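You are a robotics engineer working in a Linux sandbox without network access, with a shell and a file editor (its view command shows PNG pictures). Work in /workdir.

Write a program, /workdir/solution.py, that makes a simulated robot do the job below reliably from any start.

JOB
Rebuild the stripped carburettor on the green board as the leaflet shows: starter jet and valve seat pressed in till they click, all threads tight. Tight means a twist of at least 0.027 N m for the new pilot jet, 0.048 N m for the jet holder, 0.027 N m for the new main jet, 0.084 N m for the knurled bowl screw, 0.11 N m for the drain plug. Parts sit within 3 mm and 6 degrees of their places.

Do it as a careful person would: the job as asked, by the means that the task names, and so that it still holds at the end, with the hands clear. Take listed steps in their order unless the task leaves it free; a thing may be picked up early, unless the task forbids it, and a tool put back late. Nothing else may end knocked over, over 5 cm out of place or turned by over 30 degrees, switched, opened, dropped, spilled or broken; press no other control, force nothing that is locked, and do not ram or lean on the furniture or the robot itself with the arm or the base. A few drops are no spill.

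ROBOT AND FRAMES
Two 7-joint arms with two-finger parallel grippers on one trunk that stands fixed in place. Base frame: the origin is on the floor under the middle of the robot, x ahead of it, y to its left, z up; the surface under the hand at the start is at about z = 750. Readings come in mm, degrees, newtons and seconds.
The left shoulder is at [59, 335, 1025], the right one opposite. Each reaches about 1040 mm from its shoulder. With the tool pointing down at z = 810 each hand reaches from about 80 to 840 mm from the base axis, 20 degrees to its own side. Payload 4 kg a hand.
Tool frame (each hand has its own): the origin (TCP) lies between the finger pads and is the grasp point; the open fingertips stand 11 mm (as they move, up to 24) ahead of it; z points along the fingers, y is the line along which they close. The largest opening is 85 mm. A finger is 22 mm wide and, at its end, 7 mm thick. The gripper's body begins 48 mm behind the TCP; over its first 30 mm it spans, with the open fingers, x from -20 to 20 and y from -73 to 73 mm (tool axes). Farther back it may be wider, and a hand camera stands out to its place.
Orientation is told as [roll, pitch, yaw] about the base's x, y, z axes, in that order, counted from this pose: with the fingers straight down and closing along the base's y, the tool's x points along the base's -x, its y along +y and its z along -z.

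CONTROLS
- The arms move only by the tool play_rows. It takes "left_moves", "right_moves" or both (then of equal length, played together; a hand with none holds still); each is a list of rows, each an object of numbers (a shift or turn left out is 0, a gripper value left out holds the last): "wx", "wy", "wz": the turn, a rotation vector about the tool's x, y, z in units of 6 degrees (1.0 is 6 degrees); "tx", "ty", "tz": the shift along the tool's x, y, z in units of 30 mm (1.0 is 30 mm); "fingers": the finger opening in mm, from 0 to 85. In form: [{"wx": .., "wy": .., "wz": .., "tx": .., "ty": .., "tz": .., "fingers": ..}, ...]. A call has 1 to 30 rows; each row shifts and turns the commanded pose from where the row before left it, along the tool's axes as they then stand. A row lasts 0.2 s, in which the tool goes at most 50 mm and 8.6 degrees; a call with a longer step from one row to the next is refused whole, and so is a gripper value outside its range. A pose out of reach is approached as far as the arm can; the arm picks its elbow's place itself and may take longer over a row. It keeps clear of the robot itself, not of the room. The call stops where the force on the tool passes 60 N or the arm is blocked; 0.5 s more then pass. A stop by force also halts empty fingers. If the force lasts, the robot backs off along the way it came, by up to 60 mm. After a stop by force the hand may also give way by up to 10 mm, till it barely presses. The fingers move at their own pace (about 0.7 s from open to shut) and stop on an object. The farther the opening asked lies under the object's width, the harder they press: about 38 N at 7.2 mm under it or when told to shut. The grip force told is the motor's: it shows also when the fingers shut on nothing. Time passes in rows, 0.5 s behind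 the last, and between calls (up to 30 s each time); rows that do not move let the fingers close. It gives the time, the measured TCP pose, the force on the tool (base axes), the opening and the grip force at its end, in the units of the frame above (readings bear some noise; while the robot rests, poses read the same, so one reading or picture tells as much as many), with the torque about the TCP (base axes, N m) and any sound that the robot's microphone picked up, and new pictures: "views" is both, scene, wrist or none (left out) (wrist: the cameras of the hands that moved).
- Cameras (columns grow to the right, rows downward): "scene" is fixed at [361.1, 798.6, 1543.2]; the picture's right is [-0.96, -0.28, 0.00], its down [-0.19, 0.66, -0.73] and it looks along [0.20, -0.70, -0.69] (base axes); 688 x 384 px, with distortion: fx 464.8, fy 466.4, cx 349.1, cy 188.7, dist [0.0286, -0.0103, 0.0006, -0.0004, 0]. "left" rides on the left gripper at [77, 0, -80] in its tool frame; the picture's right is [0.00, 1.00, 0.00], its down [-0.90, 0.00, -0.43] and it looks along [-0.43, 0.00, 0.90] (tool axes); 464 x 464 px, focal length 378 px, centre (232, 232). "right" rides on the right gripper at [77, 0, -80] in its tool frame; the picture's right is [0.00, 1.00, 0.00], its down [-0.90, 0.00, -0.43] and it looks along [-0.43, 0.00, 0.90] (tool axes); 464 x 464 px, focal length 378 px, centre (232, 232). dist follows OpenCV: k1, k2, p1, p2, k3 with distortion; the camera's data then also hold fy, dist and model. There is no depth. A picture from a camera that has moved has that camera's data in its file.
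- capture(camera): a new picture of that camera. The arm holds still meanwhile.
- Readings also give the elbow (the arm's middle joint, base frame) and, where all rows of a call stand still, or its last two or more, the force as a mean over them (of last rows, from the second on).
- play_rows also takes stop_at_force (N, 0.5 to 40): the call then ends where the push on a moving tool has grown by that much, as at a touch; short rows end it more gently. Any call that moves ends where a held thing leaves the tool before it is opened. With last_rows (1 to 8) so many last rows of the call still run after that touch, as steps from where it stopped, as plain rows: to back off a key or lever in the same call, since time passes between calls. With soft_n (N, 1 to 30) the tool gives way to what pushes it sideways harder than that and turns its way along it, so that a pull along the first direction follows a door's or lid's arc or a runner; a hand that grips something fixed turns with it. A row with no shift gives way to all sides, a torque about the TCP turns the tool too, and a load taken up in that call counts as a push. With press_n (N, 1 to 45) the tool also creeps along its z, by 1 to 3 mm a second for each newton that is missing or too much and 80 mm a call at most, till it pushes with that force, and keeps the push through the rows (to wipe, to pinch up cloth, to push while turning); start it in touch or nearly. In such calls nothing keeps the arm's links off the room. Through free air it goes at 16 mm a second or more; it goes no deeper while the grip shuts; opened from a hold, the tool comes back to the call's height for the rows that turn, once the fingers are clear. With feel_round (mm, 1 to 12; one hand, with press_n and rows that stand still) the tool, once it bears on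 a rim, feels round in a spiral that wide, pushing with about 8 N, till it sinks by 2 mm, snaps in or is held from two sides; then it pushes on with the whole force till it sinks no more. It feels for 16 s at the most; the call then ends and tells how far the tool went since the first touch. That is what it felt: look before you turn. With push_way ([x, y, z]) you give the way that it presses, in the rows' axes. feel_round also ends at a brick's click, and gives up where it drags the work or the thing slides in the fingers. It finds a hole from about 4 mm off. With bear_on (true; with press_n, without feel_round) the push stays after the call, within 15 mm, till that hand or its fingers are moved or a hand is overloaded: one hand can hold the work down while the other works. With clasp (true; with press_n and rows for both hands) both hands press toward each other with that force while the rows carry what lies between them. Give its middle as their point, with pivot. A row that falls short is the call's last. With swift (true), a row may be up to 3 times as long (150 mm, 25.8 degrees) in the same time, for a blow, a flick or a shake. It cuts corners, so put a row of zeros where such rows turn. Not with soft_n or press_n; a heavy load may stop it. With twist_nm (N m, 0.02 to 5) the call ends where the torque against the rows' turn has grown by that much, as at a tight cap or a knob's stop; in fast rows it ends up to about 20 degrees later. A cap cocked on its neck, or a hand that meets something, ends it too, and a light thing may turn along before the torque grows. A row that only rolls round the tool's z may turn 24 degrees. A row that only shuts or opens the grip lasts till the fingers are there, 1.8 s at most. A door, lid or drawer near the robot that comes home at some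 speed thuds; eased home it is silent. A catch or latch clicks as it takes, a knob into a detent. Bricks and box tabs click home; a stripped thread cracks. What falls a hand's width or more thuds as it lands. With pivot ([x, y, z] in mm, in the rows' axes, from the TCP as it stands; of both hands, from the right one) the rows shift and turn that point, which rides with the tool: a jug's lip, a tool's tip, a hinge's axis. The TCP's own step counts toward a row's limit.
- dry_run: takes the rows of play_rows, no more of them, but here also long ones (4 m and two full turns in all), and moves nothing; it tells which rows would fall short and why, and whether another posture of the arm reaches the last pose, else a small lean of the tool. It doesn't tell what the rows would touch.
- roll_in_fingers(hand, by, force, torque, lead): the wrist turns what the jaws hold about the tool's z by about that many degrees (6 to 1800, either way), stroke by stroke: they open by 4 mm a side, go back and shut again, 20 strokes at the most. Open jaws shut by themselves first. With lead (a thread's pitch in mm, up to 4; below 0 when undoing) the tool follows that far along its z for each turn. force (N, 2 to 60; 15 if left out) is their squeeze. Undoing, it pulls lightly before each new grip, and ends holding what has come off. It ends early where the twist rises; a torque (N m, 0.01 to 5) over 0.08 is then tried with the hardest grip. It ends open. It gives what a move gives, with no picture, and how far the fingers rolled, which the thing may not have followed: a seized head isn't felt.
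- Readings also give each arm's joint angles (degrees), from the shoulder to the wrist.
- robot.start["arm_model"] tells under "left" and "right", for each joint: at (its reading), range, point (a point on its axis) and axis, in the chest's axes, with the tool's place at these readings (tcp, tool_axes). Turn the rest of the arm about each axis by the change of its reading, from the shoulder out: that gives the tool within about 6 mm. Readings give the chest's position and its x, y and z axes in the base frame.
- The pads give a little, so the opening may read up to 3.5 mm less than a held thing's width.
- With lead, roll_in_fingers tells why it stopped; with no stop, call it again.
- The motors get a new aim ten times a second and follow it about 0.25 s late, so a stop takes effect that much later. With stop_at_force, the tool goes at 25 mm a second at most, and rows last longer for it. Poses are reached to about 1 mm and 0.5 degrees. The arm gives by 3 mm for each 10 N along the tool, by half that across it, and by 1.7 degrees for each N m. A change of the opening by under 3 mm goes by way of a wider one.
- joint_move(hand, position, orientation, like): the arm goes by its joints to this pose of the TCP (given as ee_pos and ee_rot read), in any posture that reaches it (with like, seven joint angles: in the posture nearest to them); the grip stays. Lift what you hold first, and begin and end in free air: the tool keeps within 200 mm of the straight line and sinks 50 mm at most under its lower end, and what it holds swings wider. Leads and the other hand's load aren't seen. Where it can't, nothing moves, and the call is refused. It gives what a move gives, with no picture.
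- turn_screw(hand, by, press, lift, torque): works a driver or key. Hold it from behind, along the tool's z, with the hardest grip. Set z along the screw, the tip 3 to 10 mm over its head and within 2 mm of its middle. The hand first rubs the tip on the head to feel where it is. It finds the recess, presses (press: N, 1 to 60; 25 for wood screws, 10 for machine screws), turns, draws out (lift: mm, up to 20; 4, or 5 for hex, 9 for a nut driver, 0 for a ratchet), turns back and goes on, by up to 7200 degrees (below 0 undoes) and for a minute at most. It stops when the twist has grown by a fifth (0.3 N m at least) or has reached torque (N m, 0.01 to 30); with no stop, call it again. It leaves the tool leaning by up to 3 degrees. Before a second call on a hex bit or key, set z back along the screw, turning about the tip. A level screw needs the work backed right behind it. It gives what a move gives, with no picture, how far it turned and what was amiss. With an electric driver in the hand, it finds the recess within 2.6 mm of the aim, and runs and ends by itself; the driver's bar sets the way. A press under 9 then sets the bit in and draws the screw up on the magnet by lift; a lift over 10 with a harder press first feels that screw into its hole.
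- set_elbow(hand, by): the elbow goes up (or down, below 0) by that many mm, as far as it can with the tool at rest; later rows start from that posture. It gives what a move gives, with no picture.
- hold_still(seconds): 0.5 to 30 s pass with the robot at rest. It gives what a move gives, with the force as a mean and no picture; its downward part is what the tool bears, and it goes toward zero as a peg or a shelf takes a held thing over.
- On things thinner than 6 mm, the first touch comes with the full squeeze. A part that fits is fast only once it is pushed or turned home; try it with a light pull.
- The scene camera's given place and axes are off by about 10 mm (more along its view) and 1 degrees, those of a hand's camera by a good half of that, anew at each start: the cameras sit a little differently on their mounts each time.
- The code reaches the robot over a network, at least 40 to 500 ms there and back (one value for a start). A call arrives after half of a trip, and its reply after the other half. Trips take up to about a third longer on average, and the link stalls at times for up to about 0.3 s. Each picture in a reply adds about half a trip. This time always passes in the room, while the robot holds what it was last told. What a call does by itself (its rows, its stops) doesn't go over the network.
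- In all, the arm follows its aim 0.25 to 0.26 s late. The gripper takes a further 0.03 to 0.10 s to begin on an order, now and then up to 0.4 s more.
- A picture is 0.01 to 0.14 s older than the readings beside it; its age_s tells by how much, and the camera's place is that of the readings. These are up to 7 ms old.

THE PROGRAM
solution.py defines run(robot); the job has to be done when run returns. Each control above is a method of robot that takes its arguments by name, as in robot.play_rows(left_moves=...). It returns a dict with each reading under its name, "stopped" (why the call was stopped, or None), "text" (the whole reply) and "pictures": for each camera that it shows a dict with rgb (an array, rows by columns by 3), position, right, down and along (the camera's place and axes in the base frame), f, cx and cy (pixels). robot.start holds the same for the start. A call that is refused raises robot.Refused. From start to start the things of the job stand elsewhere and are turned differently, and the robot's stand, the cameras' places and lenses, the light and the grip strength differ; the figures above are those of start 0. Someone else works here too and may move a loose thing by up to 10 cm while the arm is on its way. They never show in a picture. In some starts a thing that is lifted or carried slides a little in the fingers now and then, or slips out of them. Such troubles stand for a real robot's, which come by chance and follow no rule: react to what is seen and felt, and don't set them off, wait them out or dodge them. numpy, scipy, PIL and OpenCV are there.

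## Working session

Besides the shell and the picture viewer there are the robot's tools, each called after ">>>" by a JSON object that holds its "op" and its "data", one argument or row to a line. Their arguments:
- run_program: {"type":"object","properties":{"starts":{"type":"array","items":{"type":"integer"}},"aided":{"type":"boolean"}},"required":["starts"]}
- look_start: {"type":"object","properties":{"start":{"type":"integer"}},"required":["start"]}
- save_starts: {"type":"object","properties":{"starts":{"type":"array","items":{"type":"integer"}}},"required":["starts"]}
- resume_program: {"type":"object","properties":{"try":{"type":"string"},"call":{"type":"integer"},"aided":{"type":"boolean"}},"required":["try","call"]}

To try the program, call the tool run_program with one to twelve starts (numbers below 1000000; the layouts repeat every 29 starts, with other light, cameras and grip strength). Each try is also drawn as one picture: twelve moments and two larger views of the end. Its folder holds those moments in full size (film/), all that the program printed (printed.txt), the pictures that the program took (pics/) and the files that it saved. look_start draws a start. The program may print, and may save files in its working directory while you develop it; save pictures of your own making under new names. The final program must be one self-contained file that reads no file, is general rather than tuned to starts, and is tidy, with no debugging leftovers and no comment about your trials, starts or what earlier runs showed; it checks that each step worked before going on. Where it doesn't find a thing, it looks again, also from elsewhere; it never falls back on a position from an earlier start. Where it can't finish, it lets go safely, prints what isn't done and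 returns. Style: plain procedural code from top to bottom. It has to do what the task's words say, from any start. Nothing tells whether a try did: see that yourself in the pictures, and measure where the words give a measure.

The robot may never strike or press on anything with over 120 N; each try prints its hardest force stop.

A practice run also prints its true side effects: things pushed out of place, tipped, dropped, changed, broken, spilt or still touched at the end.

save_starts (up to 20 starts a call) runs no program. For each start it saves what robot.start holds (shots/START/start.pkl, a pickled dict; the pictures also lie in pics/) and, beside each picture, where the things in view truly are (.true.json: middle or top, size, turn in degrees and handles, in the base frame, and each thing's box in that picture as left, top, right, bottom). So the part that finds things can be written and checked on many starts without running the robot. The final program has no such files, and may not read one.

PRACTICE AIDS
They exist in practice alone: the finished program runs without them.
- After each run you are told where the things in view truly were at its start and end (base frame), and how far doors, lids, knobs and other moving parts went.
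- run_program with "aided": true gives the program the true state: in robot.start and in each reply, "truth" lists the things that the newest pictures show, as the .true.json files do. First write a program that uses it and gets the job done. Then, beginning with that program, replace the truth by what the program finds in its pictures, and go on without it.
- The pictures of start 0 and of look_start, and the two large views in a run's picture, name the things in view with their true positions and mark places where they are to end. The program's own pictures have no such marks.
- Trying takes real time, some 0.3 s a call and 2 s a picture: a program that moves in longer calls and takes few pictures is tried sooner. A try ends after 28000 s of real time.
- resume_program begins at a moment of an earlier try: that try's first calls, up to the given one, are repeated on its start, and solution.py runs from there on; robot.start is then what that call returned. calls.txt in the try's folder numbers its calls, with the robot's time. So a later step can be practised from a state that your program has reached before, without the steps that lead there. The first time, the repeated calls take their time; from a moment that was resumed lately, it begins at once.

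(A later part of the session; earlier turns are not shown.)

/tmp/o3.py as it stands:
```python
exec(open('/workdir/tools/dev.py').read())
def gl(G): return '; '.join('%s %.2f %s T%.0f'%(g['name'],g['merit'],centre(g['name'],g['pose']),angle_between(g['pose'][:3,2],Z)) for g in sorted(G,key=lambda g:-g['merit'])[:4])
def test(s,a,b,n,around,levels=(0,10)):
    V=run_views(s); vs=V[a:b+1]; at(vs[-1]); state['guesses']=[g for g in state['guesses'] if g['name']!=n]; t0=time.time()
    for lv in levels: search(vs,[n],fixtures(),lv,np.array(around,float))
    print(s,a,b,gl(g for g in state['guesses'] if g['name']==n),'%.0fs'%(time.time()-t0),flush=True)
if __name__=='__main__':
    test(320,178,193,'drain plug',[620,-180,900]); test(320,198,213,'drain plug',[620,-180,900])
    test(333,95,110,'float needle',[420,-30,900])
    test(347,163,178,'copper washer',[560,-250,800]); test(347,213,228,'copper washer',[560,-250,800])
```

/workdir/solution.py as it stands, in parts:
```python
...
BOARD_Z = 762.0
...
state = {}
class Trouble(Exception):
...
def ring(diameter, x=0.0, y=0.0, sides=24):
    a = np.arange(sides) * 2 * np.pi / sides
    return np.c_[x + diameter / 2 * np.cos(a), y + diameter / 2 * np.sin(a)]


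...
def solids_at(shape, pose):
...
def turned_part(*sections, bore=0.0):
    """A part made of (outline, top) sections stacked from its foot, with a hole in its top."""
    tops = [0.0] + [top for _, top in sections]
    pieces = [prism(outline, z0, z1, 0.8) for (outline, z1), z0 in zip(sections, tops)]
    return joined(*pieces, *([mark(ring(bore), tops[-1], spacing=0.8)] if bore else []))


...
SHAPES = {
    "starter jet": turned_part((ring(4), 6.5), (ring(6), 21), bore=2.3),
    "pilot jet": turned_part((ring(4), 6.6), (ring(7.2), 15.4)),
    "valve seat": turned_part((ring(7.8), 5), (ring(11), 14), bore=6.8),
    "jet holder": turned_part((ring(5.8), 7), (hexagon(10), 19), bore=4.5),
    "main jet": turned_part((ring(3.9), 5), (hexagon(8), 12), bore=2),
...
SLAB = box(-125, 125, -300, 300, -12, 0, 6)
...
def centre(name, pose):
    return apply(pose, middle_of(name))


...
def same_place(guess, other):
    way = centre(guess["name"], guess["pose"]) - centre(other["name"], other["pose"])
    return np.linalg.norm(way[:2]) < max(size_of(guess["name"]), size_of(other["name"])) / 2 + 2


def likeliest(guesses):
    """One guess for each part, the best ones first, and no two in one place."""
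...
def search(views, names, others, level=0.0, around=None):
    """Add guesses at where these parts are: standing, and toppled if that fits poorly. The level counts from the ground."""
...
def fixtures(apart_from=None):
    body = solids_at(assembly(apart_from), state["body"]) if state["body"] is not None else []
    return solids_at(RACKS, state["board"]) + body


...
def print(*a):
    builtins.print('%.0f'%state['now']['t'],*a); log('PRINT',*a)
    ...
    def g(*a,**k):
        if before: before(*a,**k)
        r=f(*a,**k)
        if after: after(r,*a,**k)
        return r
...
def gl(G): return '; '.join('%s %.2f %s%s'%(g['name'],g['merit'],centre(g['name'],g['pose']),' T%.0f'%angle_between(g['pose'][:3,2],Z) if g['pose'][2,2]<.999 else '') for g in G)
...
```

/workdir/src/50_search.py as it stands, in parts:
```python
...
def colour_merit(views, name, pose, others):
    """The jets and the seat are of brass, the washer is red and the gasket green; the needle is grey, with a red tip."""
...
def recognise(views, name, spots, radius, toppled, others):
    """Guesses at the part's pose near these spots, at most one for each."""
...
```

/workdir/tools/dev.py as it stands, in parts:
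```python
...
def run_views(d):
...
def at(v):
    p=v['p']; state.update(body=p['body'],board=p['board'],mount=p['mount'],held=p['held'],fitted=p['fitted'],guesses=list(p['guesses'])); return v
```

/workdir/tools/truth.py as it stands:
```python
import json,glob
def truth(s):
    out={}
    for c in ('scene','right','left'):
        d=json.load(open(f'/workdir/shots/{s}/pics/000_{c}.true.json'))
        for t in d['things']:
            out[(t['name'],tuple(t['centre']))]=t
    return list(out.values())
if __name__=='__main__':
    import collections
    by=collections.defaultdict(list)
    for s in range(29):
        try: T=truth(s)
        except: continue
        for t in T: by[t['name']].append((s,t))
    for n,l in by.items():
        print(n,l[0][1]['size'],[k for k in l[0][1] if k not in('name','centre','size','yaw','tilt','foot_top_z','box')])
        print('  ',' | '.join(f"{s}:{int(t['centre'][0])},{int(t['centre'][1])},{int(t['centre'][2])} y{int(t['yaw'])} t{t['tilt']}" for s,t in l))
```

```bash
cd /workdir && for f in n1 n3 n4; do echo "--- $f"; cat /tmp/$f.py; done; cat src/dev_log.py; cat tools/dev.py; cat tools/ed.py; cat lg
```

```text
--- n1
exec(open('/workdir/tools/dev.py').read())
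import re
def red(views,pose):
    r=[]
    for view in views:
        toward = unit(apply(inverse(pose), camera(view)[:3, 3]) * [1, 1, 0])
        facing = np.array([turn(angle * Z) @ toward for angle in (-40, 0, 40)])
        tip, stem = (np.sqrt(abs(colour_at([view], apply(pose, radius * facing + z * Z)))) for radius, z in ((1.75, 1.3), (2.45, 9)))
        r.append((tip[0] - tip[1]) / (tip[0] + tip[1] + 0.1) - (stem[0] - stem[1]) / (stem[0] + stem[1] + 0.1))
    return np.array(r)
N='float needle'
for s in eval(sys.argv[1]):
    V=run_views(s); L=open(sorted(glob.glob(f'/workdir/runs/*_start{s}'))[-1]+'/log.txt').read()
    for m in re.finditer(r'inspect #(\d+) float needle -> (.*?)\|',L):
        i=int(m[1]); vs=[V[i-1],V[i]]; at(vs[-1]); state['empty']=[]
        g=likeliest(state['guesses']).get(N)
        eye,ray=sight(vs[1],vs[1]['centre']); spot=centre(N,g['pose']) if g else None
        if spot is None or np.linalg.norm(project(vs[1],spot)-232)>30: print(s,i,'?'); continue
        out=[]
        for top in (0,1):
            for q in recognise(vs,N,[spot],6,top,fixtures()):
                out.append('%s %.2f raw %.2f red %s %s'%('T' if top else 'U',q['merit'],q['merit']-colour_merit(vs,N,q['pose'],[])+.1*(q['pose'][2,2]<.8),red(vs,q['pose']),centre(N,q['pose']).round()))
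        print(s,i,'survey %.2f'%g['merit'],spot.round(),'|',' ; '.join(out),flush=True)
--- n3
exec(open('/workdir/tools/dev.py').read())
N='float needle'
def red(views,pose,r0,z0):
    r=[]
    for view in views:
        toward = unit(apply(inverse(pose), camera(view)[:3, 3]) * [1, 1, 0])
        facing = np.array([turn(angle * Z) @ toward for angle in (-40, 0, 40)])
        tip, stem = (np.sqrt(abs(colour_at([view], apply(pose, radius * facing + z * Z)))) for radius, z in ((r0, z0), (2.45, 9)))
        r.append((tip[0] - tip[1]) / (tip[0] + tip[1] + 0.1) - (stem[0] - stem[1]) / (stem[0] + stem[1] + 0.1))
    return np.array(r)
def up(s,z): return placed(s,frame(z*Z))
M={'old':SHAPES[N],
 'a':turned_part((ring(3),1.7),(ring(4.9),3),(ring(4.9),14),(ring(2.3),16)),
 'b':joined(unlined(prism(ring(3),0,1.7)),prism(ring(4.9),1.7,14,.8),mark(ring(4.9),3,spacing=.8),prism(ring(2.3),14,16,.8)),
 'c':joined(unlined(prism(ring(3),0,1.5)),prism(ring(4.9),1.5,3,.8),prism(ring(4.9),3,14,.8),prism(ring(2.3),14,16,.8)),
 'd':turned_part((ring(2.4),1.2),(ring(4.9),3),(ring(4.9),14),(ring(2.3),16)),
}
cases=[(441,113,[756,134.5,764],1),(441,142,[756,134.5,764],1),(441,201,[756,134.5,764],1),(441,261,[756,134.5,764],1),(440,90,[462,135,752],1),(440,98,[490,-51,764],1),(440,57,[459,127,758],0),(436,57,[462,-139,758],0),(444,71,[503,6,758],0),(438,66,[495,49,758],0),(443,62,[696,98,770],0),(437,60,[573,-9,770],0)]
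for s,i,spot,top in cases[int(sys.argv[1])::2]:
    V=run_views(s); vs=[V[i-1],V[i]]; at(vs[-1]); print(s,i,spot)
    for k,sh in M.items():
        SHAPES[N]=sh; q=recognise(vs,N,[np.array(spot,float)],6,top,fixtures())
        if not q: print('  ',k,'-'); continue
        q=q[0]; print('  ',k,'raw %.2f'%(q['merit']-colour_merit(vs,N,q['pose'],[])+.1*top),centre(N,q['pose']).round(1),red(vs,q['pose'],1.75,1.3),red(vs,q['pose'],2.45,2.2))
--- n4
exec(open('/tmp/o4.py').read().split("if __name__=='__main__':\n  if")[0])
N='float needle'
def top(s,a,b,lv=(0,)):
    V=run_views(s); vs=V[a:b+1]; at(vs[-1]); state['guesses']=[g for g in state['guesses'] if g['name']!=N]; t0=time.time()
    for l in lv: search(vs,[N],fixtures(),l,None)
    print(s,a,b,gl(sorted((g for g in state['guesses'] if g['name']==N),key=lambda g:-g['merit'])[:4]),'%.0fs'%(time.time()-t0),flush=True)
if sys.argv[1]=='0':
    V=run_views(440); vs=[V[89],V[90]]; at(vs[-1]); print(gl(recognise(vs,N,[np.array([462,135,752.])],6,1,fixtures())))
    for c in ((441,96,111),(441,154,169),(441,178,197),(440,73,88),(441,3,18),(440,3,18)): top(*c)
else:
    for s in (435,436,437,438,442,444): top(s,3,18)

# ---- development harness
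import os, time, pickle, builtins, traceback
np.set_printoptions(suppress=True, precision=1, linewidth=200)
START=int(os.getcwd().split('start')[-1]) if '_start' in os.getcwd() else 0
PICS=[]; TRUTH={}; T0=time.time()
TN={'stripped carburettor body':'body','washed float bowl':'float bowl','new pilot jet':'pilot jet','float valve seat':'valve seat','new main jet':'main jet','bowl gasket':'gasket','float bowl':'clutter'}
def log(*a):
    with open('log.txt','a') as f: f.write('%6.1f '%state['now']['t']+' '.join(str(x) for x in a)+'\n')
def print(*a):
    builtins.print('%.0f'%state['now']['t'],*a); log('PRINT',*a)
def wrapd(name,after=None,before=None):
    f=globals()[name]
    def g(*a,**k):
        if before: before(*a,**k)
        r=f(*a,**k)
        if after: after(r,*a,**k)
        return r
    globals()[name]=g
def tcentre(name):
    t=TRUTH.get(name); return None if t is None else (np.array(t['centre']),t['tilt'],t['yaw'])
_call=call
def call(name,**a):
    t0=time.time(); s0=state['now']['t']; r=_call(name,**a)
    with open('times.txt','a') as f: f.write('%s %.2f %.2f\n'%(name,time.time()-t0,state['now']['t']-s0))
    if r.get('heard'): log('   HEARD',r['heard'])
    st=r.get('stopped')
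    if st and 'as much as was asked' not in st and 'twist_nm' not in a: log('   STOP',st[:200])
    t=r.get('truth')
    for x in (t['things'] if isinstance(t,dict) else t or []): TRUTH[TN.get(x['name'],x['name'])]=x
    if name=='capture':
        p=r['pictures'][a['camera']]; q={k:p[k] for k in('position','right','down','along','f','cx','cy')}; h=a['camera']
        PICS.append(dict(q,png=cv2.imencode('.png',p['rgb'])[1],tool=tool(h),hand=h,w=opening(h),t=state['now']['t'],truth=t,body=state['body'],board=state.get('board'),mount=dict(state['mount']),held=dict(state['held']) if state['held'] else None,fitted=dict(state['fitted']),guesses=list(state['guesses'])))
    if name=='play_rows':
        h='left' if 'left_moves' in a else 'right'
        with open('joints.txt','a') as f: f.write('%s %.1f %s %s %s %s %s %s\n'%(h,r['t'],r[h+'_ee_pos'],r[h+'_ee_rot'],r[h+'_joint angles'],r[h+'_gripper_width'],r[h+'_contact_force'],r[h+'_torque']))
    return r
def F(h): return np.array(state['now'][h+'_contact_force'])
def rel(p): return (inverse(state['body'])@p)[:3,3]-DECK*Z
wrapd('calibrate',lambda r,h,v: log('calibrate',h,state['mount'][h]))
wrapd('survey',lambda r,*a: log('survey',a,len(r)))
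wrapd('body_from_survey',lambda r,*a: log('body',r[0] is not None and (r[0][:3,3],round(yaw_of(r[0]))),'%.2f'%r[1],tcentre('body')))
def gl(G): return '; '.join('%s %.2f %s%s'%(g['name'],g['merit'],centre(g['name'],g['pose']),' T%.0f'%angle_between(g['pose'][:3,2],Z) if g['pose'][2,2]<.999 else '') for g in G)
wrapd('search',lambda r,v,names,o,*a: log('search #%d'%len(PICS),a[:1],gl(g for n,g in likeliest(state['guesses']).items() if n in names)))
wrapd('inspect',lambda r,g: log('inspect #%d'%len(PICS),g['name'],'->',gl(sorted([q for q in state['guesses'] if same_place(q,g)],key=lambda q:-q['merit'])[:3]),'| true',tcentre(g['name'])))
wrapd('carry_body',lambda r,w: log('carried',state['body'][:3,3]-w[-1][:3,3],'%.1f'%wrap(yaw_of(state['body'])-yaw_of(w[-1]))),lambda w: log('carry body',w[-1][:3,3]-state['body'][:3,3],'%.0f'%wrap(yaw_of(w[-1])-yaw_of(state['body']))))
wrapd('take',None,lambda w: log('TAKE',w['name'],w['hand'],'hover %.2f'%LM[0],'cost %.1f lean %.0f u %.0f grip %s'%(w['cost'],angle_between(w['pick'][:3,2],-Z),wrist_turn(w['hand'],w['pick']),w['grip'][:3,3]),'-> relay %s'%w['target'][:3,3] if w['target'][2,3]<820 else ''))
import collections
FITS=collections.deque(maxlen=4); FIT=[]
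def _fp(r,v,s,p,*a,**k): FITS.append((p,*r)); FIT[:]=FITS
wrapd('fit_pose',_fp)
def _g(r,v,*s):
    p0,p=state['held']['taken'],state['held']['grip']; m=' '.join('%.2f'%f[2] for f in FIT[-(4 if len(s)>1 else 1):]); h=v['hand']; n=state['held']['name']; t=tcentre(n)
    log('  grip #%d d %s tilt %.1f m %s w %.1f g %.0f'%(len(PICS),p[:3,3]-p0[:3,3],angle_between(p[:3,2],p0[:3,2]),m,opening(h),state['now'][h+'_grip_force']),t and 'true-est %s T%s'%(v['tool'][:3,:3].T@(t[0]-centre(n,v['tool']@state['held']['grip'])),t[1]))
wrapd('see_grip',_g)
_rb=refit_body
def refit_body(v,a=None,o=()):
    p0=state["body"]; FITS.clear()
    try: _rb(v,a,o)
    finally:
        p=state["body"]; log('  body #%d d %s %.1f m %.2f %.2f'%(len(PICS),(inverse(p0)@p)[:3,3],yaw_of(inverse(p0)@p),FIT[0][2],max(f[2] for f in FIT[1:])))
def _a(r,h,w,d,f=5):
    if state['held']: log('  advance',r,'foot',rel(tool(h)@state['held']['grip']) if tool(h)[2,3]>830 else (tool(h)@state['held']['grip'])[:3,3],'F',F(h))
    elif r: log('  advance touched',F(h))
wrapd('advance',_a)
wrapd('press_on',lambda r,n,f: log('  pressed',n,f,r,PH[0]))
PH=[None]
wrapd('play',lambda r,h,rows,**o: 'press_n' in o and PH.__setitem__(0,(rel(tool(h)@frame(fingertip(0)*Z)),F(h))))
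LM=[0]
wrapd('refine',lambda r,*a: LM.__setitem__(0,r[0]))
wrapd('release',None,lambda h: log('  release foot',rel(tool(h)@state['held']['grip']),F(h)))
ST=[]
def _s(r,h,n,sw,p,tw): ST.append('%.0f%s'%(r[0],'!' if r[1] else '')+('(%.2f)'%state['now'][h+'_torque'][2] if r[1] or abs(state['now'][h+'_torque'][2])>.035 else '')+('[F%.0f]'%np.linalg.norm(F(h)) if np.linalg.norm(F(h))>6 else '')); state['tot']=state.get('tot',0)+r[0]
wrapd('stroke',_s)
def _sh(r,n): log('  strokes',r,' '.join(ST),'total %.0f'%state.pop('tot',0)); ST.clear()
wrapd('screw_home',_sh)
def _f(r,n):
    m=inverse(state['body']@home(n))@r[1]; t=tcentre(n)
    log('  seen #%d'%len(PICS),n,'merit %.2f miss %s tilt %.1f yaw %.0f'%(r[0],m[:3,3],angle_between(m[:3,2],Z),yaw_of(m)),t and 'true miss %s T%s'%(state['body'][:3,:3].T@(t[0]-centre(n,state['body']@home(n))),t[1]))
wrapd('see_fitted',_f)
_run=run
def run(robot):
    c0=time.process_time()
    try: _run(robot)
    except Exception: log(traceback.format_exc()); builtins.print('CRASH')
    log('end real %.0f cpu %.0f pics %d'%(time.time()-T0,time.process_time()-c0,len(PICS)))
    pickle.dump(dict(pics=PICS,start=robot.start),open('data.pkl','wb'))
import time,sys,glob,pickle,json,os
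sys.path.insert(0,'/workdir/tools')
for _f in sorted(glob.glob('/workdir/src/[0-9]*.py')): exec(compile(open(_f).read(),_f,'exec'))
from vw import tile
from truth import truth
np.set_printoptions(suppress=True,precision=2,linewidth=200)
class FakeRobot:
    def __init__(s,n): s.start=pickle.load(open(f'/workdir/shots/{n%29}/start.pkl','rb'))
def fake(n=0): begin(FakeRobot(n))
def load(path):
    P=pickle.load(open(path,'rb'))
    for h in HANDS: state['offsets'][h]=[]
    for rep in range(2):
        V=[dict(make_view(p,p['hand'],p['tool'] if 'tool' in p else frame(*p['tcp']),p['w']),name=p.get('name')) for p in P]
    return V
def draw(view,items,centre=None,half=40,s=5,others=(),text=None):
    if centre is None:
        centre=apply(items[0][1],np.vstack([b['corners'] for b in items[0][0]['solids']]).mean(0))
    c=project(view,centre) if len(centre)==3 else np.array(centre,float)
    M=np.array([[s,0,(half-c[0])*s],[0,s,(half-c[1])*s]],float)
    im=cv2.warpAffine((view['rgb'][...,::-1]*255).astype(np.uint8),M,(int(2*half*s),)*2,flags=cv2.INTER_CUBIC)
    for shape,pose in items:
        e=shown_edges(view,shape,pose,others)
        for q in project(view,apply(pose,e[:,:3])):
            cv2.circle(im,tuple(int(v*16) for v in (M@np.r_[q,1])),14,(255,0,255),-1,cv2.LINE_AA,4)
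    if text: cv2.putText(im,text,(2,14),0,.45,(0,255,255))
    return im
def mounts0():
    fake(0); state['mount']['left']=np.array([2.3,2.8,-0.1,0.27,-0.43,-0.06]); state['mount']['right']=np.array([5.2,1.1,-2.4,0.27,0.11,-0.2])
def opt(name,f,d,vs,pose,spread=[2,2,1,.01,.01,10],steps=(1,.5,.25),first=(8,5,3,2,1.5),reach=(1.5,)):
    d=np.array(d,float)
    pose,m=fit_pose(vs,f(d),pose,spread,first)
    for step in steps:
      for rep in range(2):
        for k in range(len(d)):
            for s in(-step,step):
                d2=d.copy(); d2[k]+=s
                p2,m2=fit_pose(vs,f(d2),pose,spread,reach)
                if m2>m+3e-4: d,pose,m=d2,p2,m2
    print(name,d,pose[:3,3],yaw_of(pose),angle_between(pose[:3,2],Z),round(m,2))
    return d,pose
def fitdims(name,f,d,vs,pose,spread,dspread,reaches=(8,5,3,2,1.5,1.5)):
    vs=[v for v in vs if len(shown_edges(v,f(np.array(d,float)),pose))>12]
    """Gauss-Newton on dimensions and pose; edge rows must keep their count under small changes"""
    d=np.array(d,float); d0=d.copy(); ch=np.zeros(6); sp=np.r_[spread,dspread]
    for reach in reaches:
        sh=f(d); sh['edges']=np.c_[sh['edges'],np.arange(len(sh['edges']))]; P=nudged(pose,ch)
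        F=[]
        for v in vs:
            e=shown_edges(v,sh,P); F.append((e[:,14].astype(int),e[:,13],*find_edges(v,e,P,reach)))
        def miss(E,P): return np.concatenate([((project(v,apply(P,E[q[0],:3]))-q[2])*q[3]).sum(1) for v,q in zip(vs,F)])
        m=miss(sh['edges'],P); J=[(miss(sh['edges'],nudged(pose,ch+c))-m)/.01 for c in .01*np.eye(6)]
        for k in range(len(d)):
            for s in(1e-4,-1e-4):
                E=f(d+s*np.eye(len(d))[k])['edges']
                if len(E)==len(sh['edges']) and abs(E[:,:3]-sh['edges'][:,:3]).max()<.01: J.append((miss(E,P)-m)/s); break
            else: J.append(0*m); print('stuck',k)
        J=np.array(J).T; L=np.concatenate([q[1] for q in F]); S=np.concatenate([q[4] for q in F]); x=np.zeros(len(sp))
        for _ in range(4):
            w=np.sqrt(L)*S/(1+((m+J@x)/(reach/3))**2)
            x=np.linalg.solve(J.T*w@J+np.diag(sp**-2.),-np.r_[ch,d-d0]*sp**-2.-J.T@(w*m))
        ch+=x[:6]; d+=x[6:]
    P=nudged(pose,ch); print(name,d,P[:3,3],'yaw %.1f tilt %.1f'%(yaw_of(P),angle_between(P[:3,2],Z)),'match %.2f'%fit_pose(vs,f(d),P,spread,(1.5,))[1])
    return d,P
def run_views(d):
    d=sorted(glob.glob(f'/workdir/runs/*_start{d}'))[-1] if isinstance(d,int) else '/workdir/runs/'+d
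    D=pickle.load(open(d+'/data.pkl','rb')); fake(0); P=D['pics']
    chest=np.array(D['start']['chest position']); state['shoulder']={h:chest+[59.,335.*SIDE[h],0] for h in HANDS}
    tiny=np.zeros((4,4,3),np.uint8)
    for p in P: make_view(dict(p,rgb=tiny),p['hand'],p['tool'],p['w'])
    class Lazy:
        def __len__(s): return len(P)+1
        def __getitem__(s,i):
            if isinstance(i,slice): return [s[k] for k in range(*i.indices(len(s)))]
            p=P[i-1]; v=dict(make_view(dict(p,rgb=cv2.imdecode(p['png'],1)),p['hand'],p['tool'],p['w']),p=p); state['offsets'][p['hand']].pop(); return v
    L=Lazy(); L.P=[None]+P
    return L
def at(v):
    p=v['p']; state.update(body=p['body'],board=p['board'],mount=p['mount'],held=p['held'],fitted=p['fitted'],guesses=list(p['guesses'])); return v
def sub(f,a,b):
    f='/workdir/src/'+f; s=open(f).read(); assert s.count(a)==1,(f,a,s.count(a)); open(f,'w').write(s.replace(a,b))
def fn(f,name,new):
    """replace a top-level function"""
    import re
    f='/workdir/src/'+f; s=open(f).read(); m=re.search(r'^def %s\(.*?(?=\n\n\n\S|\n*\Z)'%name,s,re.S|re.M); assert m,name
    s=s[:m.start()]+new.strip('\n')+s[m.end():] if new.strip() else s[:m.start()]+s[m.end():].lstrip('\n')
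    open(f,'w').write(s)
#!/bin/sh
d=$(ls -d /workdir/runs/*_start$1 | tail -1)
echo "== $d"; cut -c1-${W:-260} $d/log.txt | sed 's/  */ /g; s/\[ /[/g; s/ \]/]/g; s/array//g'
```

```bash
cd /workdir && export OMP_NUM_THREADS=1 OPENBLAS_NUM_THREADS=1 && cat /tmp/o4.py | head -20; cat > /tmp/n5.py <<'EOF'
exec(open('/tmp/o4.py').read().split("if __name__=='__main__':\n  if")[0])
N='float needle'
M={'new':SHAPES[N],'old':turned_part((ring(3),3),(ring(4.9),14),(ring(2.3),16))}
_ref=refine
SL=[0]
def refine(views,name,pose,spread,others):
    if SL[0] and centre(name,pose)[2]<BOARD_Z: others=others+solids_at(SLAB,state['board'])
    return _ref(views,name,pose,spread,others)
def top(s,a,b):
    V=run_views(s); vs=V[a:b+1]
    for k,sl in (('old',0),('new',0),('new',1)):
        SHAPES[N]=M[k]; SL[0]=sl
        at(vs[-1]); state['empty']=[]
        if a==3:
            at(V[b+1]); 
        state['guesses']=[g for g in state['guesses'] if g['name']!=N]; t0=time.time()
        search(vs,[N],fixtures(),0,None)
        ch=likeliest([g for g in state['guesses'] if g['name']!=N])
        G=[g for g in state['guesses'] if g['name']==N and not any(same_place(g,o) and o['merit']>g['merit'] for o in ch.values())]
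        print(s,a,b,k,sl,gl(sorted(G,key=lambda g:-g['merit'])[:3]),'%.0fs'%(time.time()-t0),flush=True)
for c in eval(sys.argv[1]): top(*c)
EOF
grep -h "float needle" $(ls -d runs/033*/ 2>/dev/null | sed 's/$/log.txt/') | grep TAKE | head -20; ls runs | tail -12; git -C /workdir status 2>/dev/null | head -1; grep -n '"float needle": turned_part' solution.py
```

```text
exec(open('/tmp/o3.py').read().split("if __name__")[0])
def test2(s,a,b,n,levels=(0,),around=None):
    V=run_views(s); vs=V[a:b+1]; at(vs[-1]); state['guesses']=[g for g in state['guesses'] if g['name']!=n]; t0=time.time()
    for lv in levels: search(vs,[n],fixtures(),lv,None if around is None else np.array(around,float))
    print(s,a,b,gl(g for g in state['guesses'] if g['name']==n),'%.0fs'%(time.time()-t0),flush=True)
if __name__=='__main__':
  if sys.argv[1]=='a':
    test2(372,3,18,'float needle'); test2(372,67,82,'float needle'); test2(372,93,112,'float needle',(0,10))
  else:
    test2(355,34,39,'first screw',(0,10),[651,-111,967]); test2(355,44,59,'first screw'); test2(355,102,121,'first screw',(0,10))
 681.2 TAKE float needle left hover 0.72 cost 5.4 lean 0 u 167 grip [ 2.2  0.  33.4] 
 804.4 TAKE float needle left hover 0.34 cost 6.8 lean 0 u 230 grip [ 9.5  0.  33.4] -> relay [484.7  20.2 763. ]
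 830.5 TAKE float needle left hover 0.65 cost 5.6 lean 0 u 97 grip [-2.2  0.  33.4] 
 818.4 TAKE float needle right hover 0.61 cost 6.0 lean 0 u 163 grip [ 2.2  0.  33.4] 
 885.7 TAKE float needle left hover 0.52 cost 5.9 lean 0 u 213 grip [-2.2  0.  33.4] 
 800.1 TAKE float needle left hover 0.70 cost 5.6 lean 0 u 167 grip [-2.2  0.  33.4] 
 741.5 TAKE float needle right hover 0.68 cost 11.5 lean 20 u 302 grip [ 6.1  0.  35. ] 
 943.1 TAKE float needle right hover 0.49 cost 11.2 lean 0 u 310 grip [-6.8 -7.6 22.9] -> relay [483.1 -47.1 765.4]
 999.5 TAKE float needle left hover 0.45 cost 7.9 lean 60 u 98 grip [ 3.7  0.  34. ] -> relay [485.  -54.9 763. ]
1031.0 TAKE float needle left hover 0.63 cost 5.8 lean 0 u 43 grip [ 2.2  0.  33.4] 
 767.3 TAKE float needle left hover 0.70 cost 10.3 lean 20 u 259 grip [ 6.1  0.  35. ] 
 917.3 TAKE float needle left hover 0.69 cost 10.5 lean 20 u 259 grip [ 6.1  0.  35. ] 
1142.3 TAKE float needle left hover 0.50 cost 9.0 lean 20 u 164 grip [ 8.5  0.  29.9] -> relay [ 542.9 -110.3  765.5]
1304.1 TAKE float needle left hover 0.54 cost 9.3 lean 20 u 163 grip [ 8.5  0.  29.9] -> relay [ 542.9 -110.3  765.5]
1828.5 TAKE float needle left hover 0.30 cost 7.6 lean 10 u 165 grip [ 0.6  0.  33.6] 
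2266.3 TAKE float needle left hover 0.36 cost 7.5 lean 10 u 165 grip [ 0.6  0.  33.6] 
 954.9 TAKE float needle left hover 0.63 cost 5.7 lean 0 u 182 grip [ 2.2  0.  33.4] 
 834.8 TAKE float needle left hover 0.70 cost 6.0 lean 0 u 170 grip [-2.2  0.  33.4] 
 851.7 TAKE float needle right hover 0.60 cost 7.6 lean 0 u 322 grip [-2.2  0.  33.4] 
032_start418
032_start421
033_start435
033_start436
033_start437
033_start438
033_start439
033_start440
033_start441
033_start442
033_start443
033_start444
439:    "float needle": turned_part((ring(3.5), 3), (ring(4.9), 14), (ring(2.4), 16)),
```

```bash
cd /workdir && export OMP_NUM_THREADS=1 OPENBLAS_NUM_THREADS=1 && sed -i "s/turned_part((ring(3),3),(ring(4.9),14),(ring(2.3),16))/turned_part((ring(3.5), 3), (ring(4.9), 14), (ring(2.4), 16))/" /tmp/n5.py && (timeout 560 python3 /tmp/n5.py "[(440,73,88),(441,96,111),(435,3,18),(436,3,18),(437,3,18),(438,3,18)]" > /tmp/o1.txt 2>&1 & timeout 560 python3 /tmp/n5.py "[(439,3,18),(440,3,18),(441,3,18),(442,3,18),(443,3,18),(444,3,18)]" > /tmp/o2.txt 2>&1; wait); cat /tmp/o1.txt /tmp/o2.txt
```

```text
440 73 88 old 0 float needle 0.44 [461.58 135.08 752.39] T90; float needle 0.34 [729.04  55.02 757.99] T0; float needle 0.32 [736.21 -63.7  752.3 ] T91 17s
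440 73 88 new 0 float needle 0.37 [ 706.73 -298.12  757.82] T0; float needle 0.36 [728.93  55.12 757.99] T0; float needle 0.34 [492.32  91.38 769.86] T0 17s
440 73 88 new 1 float needle 0.44 [ 709.53 -188.39  752.52] T90; float needle 0.37 [ 706.73 -298.12  757.82] T0; float needle 0.36 [728.93  55.12 757.99] T0 15s
441 96 111 old 0 float needle 0.44 [756.88 138.55 764.2 ] T91; float needle 0.30 [ 756.6  -397.84  757.96] T0; float needle 0.30 [762.1  136.09 758.78] T13 16s
441 96 111 new 0 float needle 0.45 [756.93 138.51 764.16] T91; float needle 0.37 [ 756.62 -397.86  757.82] T0; float needle 0.32 [ 764.71 -171.54  769.98] T0 12s
441 96 111 new 1 float needle 0.45 [756.93 138.51 764.16] T91; float needle 0.37 [ 756.62 -397.86  757.82] T0; float needle 0.34 [ 517.15 -286.46  757.98] T0 16s
435 3 18 old 0 float needle 0.49 [661.74 151.82 769.94] T0; float needle 0.33 [ 461.33 -247.61  757.32] T8; float needle 0.31 [ 512.51 -155.58  769.94] T0 15s
435 3 18 new 0 float needle 0.45 [661.7  152.08 770.01] T0; float needle 0.35 [ 705.96 -447.43  757.95] T0; float needle 0.34 [ 461.33 -247.61  757.68] T8 12s
435 3 18 new 1 float needle 0.55 [472.8  257.99 752.54] T90; float needle 0.51 [ 713.66 -336.36  752.44] T90; float needle 0.45 [661.7  152.08 770.01] T0 12s
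436 3 18 old 0 float needle 0.37 [ 462.01 -138.87  757.95] T0; float needle 0.29 [ 460.75 -138.8   756.88] T13; float needle 0.29 [ 726.09 -217.37  758.01] T0 12s
436 3 18 new 0 float needle 0.39 [ 708.33 -248.59  764.44] T90; float needle 0.36 [ 736.86 -240.93  758.01] T0; float needle 0.35 [ 705.19 -447.19  757.96] T0 11s
436 3 18 new 1 float needle 0.48 [ 713.89 -335.79  752.45] T90; float needle 0.44 [ 462.08 -138.76  757.91] T0; float needle 0.41 [ 462.98 -138.63  757.08] T11 11s
437 3 18 old 0 float needle 0.54 [571.98  -9.56 769.89] T0; float needle 0.29 [ 755.93 -497.09  757.99] T0; float needle 0.29 [ 769.34 -265.81  769.99] T0 5s
437 3 18 new 0 float needle 0.53 [571.93  -9.5  769.85] T0; float needle 0.38 [ 756.05 -497.21  757.97] T0; float needle 0.32 [786.33  71.58 758.02] T0 3s
437 3 18 new 1 float needle 0.53 [571.93  -9.5  769.85] T0; float needle 0.38 [ 756.05 -497.21  757.97] T0; float needle 0.32 [786.33  71.58 758.02] T0 3s
438 3 18 old 0 float needle 0.38 [606.73 322.42 758.18] T0; float needle 0.32 [494.75  49.37 757.97] T0; float needle 0.32 [ 764.02 -166.84  769.99] T0 13s
438 3 18 new 0 float needle 0.41 [606.63 322.48 758.21] T0; float needle 0.36 [ 763.88 -167.    769.99] T0; float needle 0.36 [ 755.71 -397.5   757.95] T0 9s
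438 3 18 new 1 float needle 0.41 [762.62 304.57 752.45] T90; float needle 0.41 [606.63 322.48 758.21] T0; float needle 0.38 [ 521.45 -287.12  752.47] T90 10s
439 3 18 old 0 float needle 0.51 [707.86 142.16 769.69] T0; float needle 0.29 [ 765.36 -162.62  770.01] T0; float needle 0.29 [ 572.35 -176.77  770.07] T0 20s
439 3 18 new 0 float needle 0.49 [707.85 142.15 769.6 ] T0; float needle 0.36 [ 755.76 -397.56  757.95] T0; float needle 0.35 [ 769.44 -199.78  752.45] T90 18s
439 3 18 new 1 float needle 0.54 [522.66 307.44 752.44] T90; float needle 0.49 [707.85 142.15 769.6 ] T0; float needle 0.40 [ 522.67 -288.24  752.63] T89 16s
440 3 18 old 0 float needle 0.54 [459.02 126.83 758.  ] T0; float needle 0.36 [725.88 -68.61 757.99] T0; float needle 0.30 [ 706.25 -298.01  757.98] T0 5s
440 3 18 new 0 float needle 0.55 [459.05 126.71 758.04] T0; float needle 0.39 [725.73 -68.68 757.99] T0; float needle 0.39 [ 706.72 -297.96  757.86] T0 3s
440 3 18 new 1 float needle 0.55 [459.05 126.71 758.04] T0; float needle 0.39 [ 706.72 -297.96  757.86] T0; float needle 0.37 [725.3  -68.68 757.99] T0 3s
441 3 18 old 0 float needle 0.44 [565.69 317.04 757.99] T0; float needle 0.32 [787.67 -27.22 752.41] T90; float needle 0.29 [ 784.08 -168.21  757.99] T0 12s
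441 3 18 new 0 float needle 0.46 [565.75 317.08 757.93] T0; float needle 0.33 [566.05 315.01 757.79] T23; float needle 0.32 [ 756.7  -398.08  757.83] T0 16s
441 3 18 new 1 float needle 0.46 [565.71 317.08 757.9 ] T0; float needle 0.36 [512.03 149.16 752.5 ] T90; float needle 0.32 [566.05 315.06 757.71] T23 13s
442 3 18 old 0 float needle 0.40 [446.9  322.01 757.72] T0; float needle 0.31 [447.61 410.91 758.  ] T0; float needle 0.29 [686.47  33.36 770.  ] T0 14s
442 3 18 new 0 float needle 0.42 [446.96 322.05 757.61] T0; float needle 0.38 [ 705.77 -348.23  757.96] T0; float needle 0.36 [ 708.93 -147.32  764.45] T90 11s
442 3 18 new 1 float needle 0.42 [446.96 322.05 757.61] T0; float needle 0.38 [ 705.77 -348.23  757.96] T0; float needle 0.36 [ 708.93 -147.32  764.45] T90 11s
443 3 18 old 0 float needle 0.53 [696.45  97.82 769.78] T0; float needle 0.30 [497.5  310.51 758.  ] T0; float needle 0.29 [ 756.84 -448.34  757.96] T0 4s
443 3 18 new 0 float needle 0.53 [696.39  97.8  769.72] T0; float needle 0.37 [ 756.85 -448.33  757.79] T0; float needle 0.34 [ 556.11 -385.15  757.7 ] T0 3s
443 3 18 new 1 float needle 0.53 [696.39  97.8  769.72] T0; float needle 0.37 [ 756.85 -448.33  757.79] T0; float needle 0.34 [ 556.11 -385.15  757.7 ] T0 3s
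444 3 18 old 0 float needle 0.45 [502.91   5.9  757.92] T0; float needle 0.41 [502.71   5.61 757.3 ] T5; float needle 0.32 [ 786.16 -242.02  758.  ] T0 15s
444 3 18 new 0 float needle 0.45 [502.9    5.88 757.89] T0; float needle 0.41 [502.72   5.59 757.29] T5; float needle 0.36 [543.52 -24.71 769.94] T0 13s
444 3 18 new 1 float needle 0.45 [502.92   5.87 757.86] T0; float needle 0.39 [502.84   5.57 756.92] T6; float needle 0.38 [ 758.92 -336.64  752.5 ] T90 12s
```

```bash
cd /workdir && export OMP_NUM_THREADS=1 OPENBLAS_NUM_THREADS=1 && cat > /tmp/n6.py <<'EOF'
exec(open('/workdir/tools/dev.py').read())
N='float needle'
M={'old':turned_part((ring(3.5), 3), (ring(4.9), 14), (ring(2.4), 16)),
 'new':turned_part((ring(3),1.7),(ring(4.9),3),(ring(4.9),14),(ring(2.3),16)),
 'e':turned_part((ring(3.3),2.2),(ring(4.9),14),(ring(2.4),16)),
 'f':turned_part((ring(3.3),1.7),(ring(4.9),14),(ring(2.4),16)),
}
cases=[(441,113,[756,134.5,764],1),(441,142,[756,134.5,764],1),(441,201,[756,134.5,764],1),(441,261,[756,134.5,764],1),(440,90,[462,135,752],1),(440,98,[490,-51,764],1),(440,57,[459,127,758],0),(436,57,[462,-139,758],0),(444,71,[503,6,758],0),(438,66,[495,49,758],0),(443,62,[696,98,770],0),(437,60,[573,-9,770],0)]
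for s,i,spot,top in cases[int(sys.argv[1])::2]:
    V=run_views(s); vs=[V[i-1],V[i]]; at(vs[-1]); print(s,i,spot); state['empty']=[]
    for k,sh in M.items():
        SHAPES[N]=sh; q=recognise(vs,N,[np.array(spot,float)],6,top,fixtures())
        if not q: print('  ',k,'-'); continue
        q=q[0]; print('  ',k,'merit %.2f'%q['merit'],'red %.2f'%colour_merit(vs,N,q['pose'],[]),centre(N,q['pose']).round(1),q['pose'][:3,2])
EOF
(python3 /tmp/n6.py 0 > /tmp/o1.txt 2>&1 & python3 /tmp/n6.py 1 > /tmp/o2.txt 2>&1; wait); cat /tmp/o1.txt /tmp/o2.txt
```

```text
441 113 [756, 134.5, 764]
   old merit 0.38 red 0.13 [757.1 137.4 764.3] [-0.86  0.5  -0.01]
   new merit 0.52 red 0.20 [755.9 138.  764.2] [-0.87  0.5  -0.01]
   e merit 0.50 red 0.20 [756.2 137.9 764.5] [-0.87  0.49  0.01]
   f merit 0.53 red 0.20 [755.9 138.  764.4] [-0.87  0.5  -0.  ]
441 201 [756, 134.5, 764]
   old merit 0.42 red 0.20 [755.4 132.5 764.4] [-0.97  0.24 -0.01]
   new merit 0.52 red 0.20 [756.  133.3 764.2] [-0.89  0.45 -0.01]
   e merit 0.44 red 0.20 [756.9 133.5 764.4] [-0.86  0.51  0.  ]
   f merit 0.52 red 0.20 [756.  133.1 764.3] [-0.89  0.46 -0.01]
440 90 [462, 135, 752]
   old merit 0.39 red 0.18 [461.5 134.9 752.4] [0.29 0.96 0.01]
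   new merit 0.27 red 0.13 [459.2 135.  752.4] [0.03 1.   0.  ]
   e merit 0.31 red 0.15 [459.1 135.7 752.4] [-0.05  1.   -0.01]
   f merit 0.28 red 0.13 [459.1 136.1 752.4] [-0.05  1.   -0.  ]
440 57 [459, 127, 758]
   old merit 0.51 red 0.03 [459.3 126.8 757.7] [ 0. -0.  1.]
   new merit 0.52 red 0.03 [459.2 126.8 757.7] [0. 0. 1.]
   e merit 0.51 red 0.03 [459.2 126.8 757.8] [ 0. -0.  1.]
   f merit 0.52 red 0.03 [459.2 126.8 757.7] [ 0. -0.  1.]
444 71 [503, 6, 758]
   old merit 0.45 red 0.06 [502.9   6.1 757.9] [-0. -0.  1.]
   new merit 0.47 red 0.06 [502.9   6.1 757.8] [-0. -0.  1.]
   e merit 0.46 red 0.06 [502.8   6.  757.8] [ 0. -0.  1.]
   f merit 0.46 red 0.06 [502.9   6.  757.9] [-0. -0.  1.]
443 62 [696, 98, 770]
   old merit 0.68 red 0.13 [696.4  97.7 769.8] [-0. -0.  1.]
   new merit 0.69 red 0.13 [696.4  97.7 769.7] [-0. -0.  1.]
   e merit 0.69 red 0.13 [696.5  97.6 769.8] [-0. -0.  1.]
   f merit 0.71 red 0.12 [696.3  97.7 769.7] [-0. -0.  1.]
441 142 [756, 134.5, 764]
   old merit 0.41 red 0.10 [756.7 135.3 764.5] [-0.87  0.5   0.  ]
   new merit 0.58 red 0.20 [755.5 136.1 764.4] [-0.86  0.51  0.  ]
   e merit 0.50 red 0.20 [755.9 135.9 764.6] [-0.86  0.51  0.02]
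   f merit 0.57 red 0.20 [755.5 136.1 764.4] [-0.86  0.51  0.  ]
441 261 [756, 134.5, 764]
   old merit 0.37 red 0.09 [757.4 132.6 764.3] [-0.91  0.42 -0.01]
   new merit 0.55 red 0.20 [756.1 133.2 764.4] [-0.91  0.42  0.  ]
   e merit 0.45 red 0.20 [755.9 133.2 764.3] [-0.89  0.45 -0.01]
   f merit 0.48 red 0.20 [756.5 133.9 764.4] [-0.86  0.51  0.  ]
440 98 [490, -51, 764]
   old merit 0.30 red 0.06 [489.7 -51.2 764.3] [-0.89 -0.45 -0.01]
   new merit 0.51 red 0.20 [488.3 -51.9 764.2] [-0.9  -0.44 -0.01]
   e merit 0.43 red 0.20 [488.8 -52.  764.5] [-0.9  -0.43  0.  ]
   f merit 0.51 red 0.20 [488.4 -52.1 764.3] [-0.89 -0.45 -0.01]
436 57 [462, -139, 758]
   old merit 0.43 red -0.01 [ 461.9 -139.3  758. ] [-0.  0.  1.]
   new merit 0.39 red -0.01 [ 461.9 -139.3  758. ] [-0. -0.  1.]
   e merit 0.44 red -0.01 [ 461.9 -139.3  758. ] [-0.  0.  1.]
   f merit 0.44 red -0.01 [ 461.9 -139.3  758. ] [-0. -0.  1.]
438 66 [495, 49, 758]
   old merit 0.62 red 0.03 [495.3  49.2 758.1] [-0. -0.  1.]
   new merit 0.64 red 0.03 [495.4  49.1 758.1] [-0.  0.  1.]
   e merit 0.65 red 0.03 [495.3  49.1 758.1] [-0. -0.  1.]
   f merit 0.65 red 0.03 [495.3  49.1 758.1] [-0. -0.  1.]
437 60 [573, -9, 770]
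   old merit 0.59 red 0.09 [573.   -9.3 769.8] [-0.  0.  1.]
   new merit 0.61 red 0.09 [573.   -9.3 769.7] [-0.  0.  1.]
   e merit 0.60 red 0.09 [573.   -9.3 769.8] [-0.  0.  1.]
   f merit 0.61 red 0.09 [572.9  -9.3 769.8] [-0. -0.  1.]
```

```bash
cd /workdir && export OMP_NUM_THREADS=1 OPENBLAS_NUM_THREADS=1 && sed -i "s/^_ref=refine/M['e']=turned_part((ring(3.3),2.2),(ring(4.9),14),(ring(2.4),16)); M['f']=turned_part((ring(3.3),1.7),(ring(4.9),14),(ring(2.4),16))\n_ref=refine/; s/(('old',0),('new',0),('new',1))/(('e',0),('f',0))/" /tmp/n5.py && (timeout 560 python3 /tmp/n5.py "[(440,73,88),(441,96,111),(435,3,18),(436,3,18),(437,3,18),(438,3,18)]" > /tmp/o1.txt 2>&1 & timeout 560 python3 /tmp/n5.py "[(439,3,18),(440,3,18),(441,3,18),(442,3,18),(443,3,18),(444,3,18)]" > /tmp/o2.txt 2>&1; wait); cat /tmp/o1.txt /tmp/o2.txt | sed 's/float needle//g'
```

```text
440 73 88 e 0  0.34 [729.27  55.02 757.99] T0;  0.32 [ 706.72 -298.1   757.92] T0;  0.30 [732.33  55.57 752.6 ] T89 12s
440 73 88 f 0  0.35 [729.68  54.99 757.99] T0;  0.33 [735.7  -63.74 752.28] T91;  0.33 [732.45  55.54 752.62] T89 10s
441 96 111 e 0  0.46 [756.48 138.67 764.19] T91;  0.32 [ 756.65 -397.93  757.93] T0;  0.29 [772.51 361.36 757.96] T0 10s
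441 96 111 f 0  0.45 [756.57 138.59 764.14] T91;  0.33 [ 756.76 -397.91  757.93] T0;  0.32 [ 765.62 -171.4   769.99] T0 9s
435 3 18 e 0  0.48 [661.72 151.77 769.95] T0;  0.32 [ 512.1  -155.84  769.97] T0;  0.32 [ 461.37 -247.59  757.28] T9 12s
435 3 18 f 0  0.49 [661.69 151.7  769.9 ] T0;  0.31 [ 706.55 -447.73  757.98] T0;  0.28 [ 460.66 -245.49  769.99] T0 13s
436 3 18 e 0  0.37 [ 462.03 -138.84  757.97] T0;  0.36 [ 708.43 -247.9   764.44] T90;  0.35 [ 737.08 -240.99  758.01] T0 14s
436 3 18 f 0  0.37 [ 462.06 -138.85  757.98] T0;  0.35 [ 715.09 -216.18  770.01] T0;  0.33 [ 726.83 -217.46  758.01] T0 12s
437 3 18 e 0  0.55 [571.99  -9.56 769.89] T0;  0.32 [ 788.27 -290.88  758.  ] T0;  0.31 [ 756.7  -497.58  757.99] T0 4s
437 3 18 f 0  0.56 [572.    -9.57 769.9 ] T0;  0.33 [ 756.95 -497.7   757.98] T0;  0.31 [ 788.   -290.95  758.  ] T0 2s
438 3 18 e 0  0.38 [606.68 322.45 758.23] T0;  0.33 [494.76  49.39 757.96] T0;  0.31 [ 756.11 -397.84  757.98] T0 11s
438 3 18 f 0  0.38 [ 764.93 -166.95  769.99] T0;  0.38 [606.64 322.47 758.25] T0;  0.34 [ 776.26 -167.67  757.98] T0 11s
439 3 18 e 0  0.52 [707.81 142.12 769.66] T0;  0.32 [ 776.96 -167.91  757.98] T0;  0.30 [ 756.21 -398.    757.98] T0 4s
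439 3 18 f 0  0.54 [707.83 142.13 769.65] T0;  0.34 [ 776.12 -167.94  758.  ] T0;  0.32 [ 756.39 -398.04  757.97] T0 3s
440 3 18 e 0  0.53 [459.03 126.9  758.01] T0;  0.37 [732.47 -68.6  757.99] T0;  0.32 [ 706.82 -297.98  757.96] T0 4s
440 3 18 f 0  0.53 [459.02 126.94 758.01] T0;  0.43 [726.67 -68.67 758.  ] T0;  0.33 [ 706.9  -297.99  757.97] T0 3s
441 3 18 e 0  0.46 [565.72 317.1  758.02] T0;  0.43 [565.79 317.13 758.16] T1;  0.33 [ 782.01 -168.12  757.99] T0 11s
441 3 18 f 0  0.47 [565.6  317.16 758.02] T0;  0.32 [ 782.94 -168.14  757.98] T0;  0.29 [781.15 -27.89 758.04] T0 9s
442 3 18 e 0  0.42 [446.91 322.03 757.72] T0;  0.32 [ 708.59 -146.5   764.47] T90;  0.31 [ 727.37 -118.95  757.93] T0 10s
442 3 18 f 0  0.41 [447.02 322.57 757.67] T0;  0.33 [ 727.01 -118.98  757.94] T0;  0.32 [ 706.53 -348.67  757.98] T0 10s
443 3 18 e 0  0.53 [696.39  97.8  769.78] T0;  0.32 [ 756.78 -448.35  757.96] T0;  0.30 [ 788.08 -241.78  758.01] T0 5s
443 3 18 f 0  0.54 [696.35  97.8  769.8 ] T0;  0.33 [ 756.91 -448.39  757.95] T0;  0.32 [478.12 -33.55 757.99] T0 4s
444 3 18 e 0  0.46 [502.88   5.93 757.96] T0;  0.41 [502.81   5.54 757.39] T6;  0.33 [ 787.33 -241.95  758.01] T0 16s
444 3 18 f 0  0.47 [502.87   6.01 758.  ] T0;  0.40 [502.84   5.5  757.43] T6;  0.33 [ 786.79 -242.05  758.  ] T0 13s
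```

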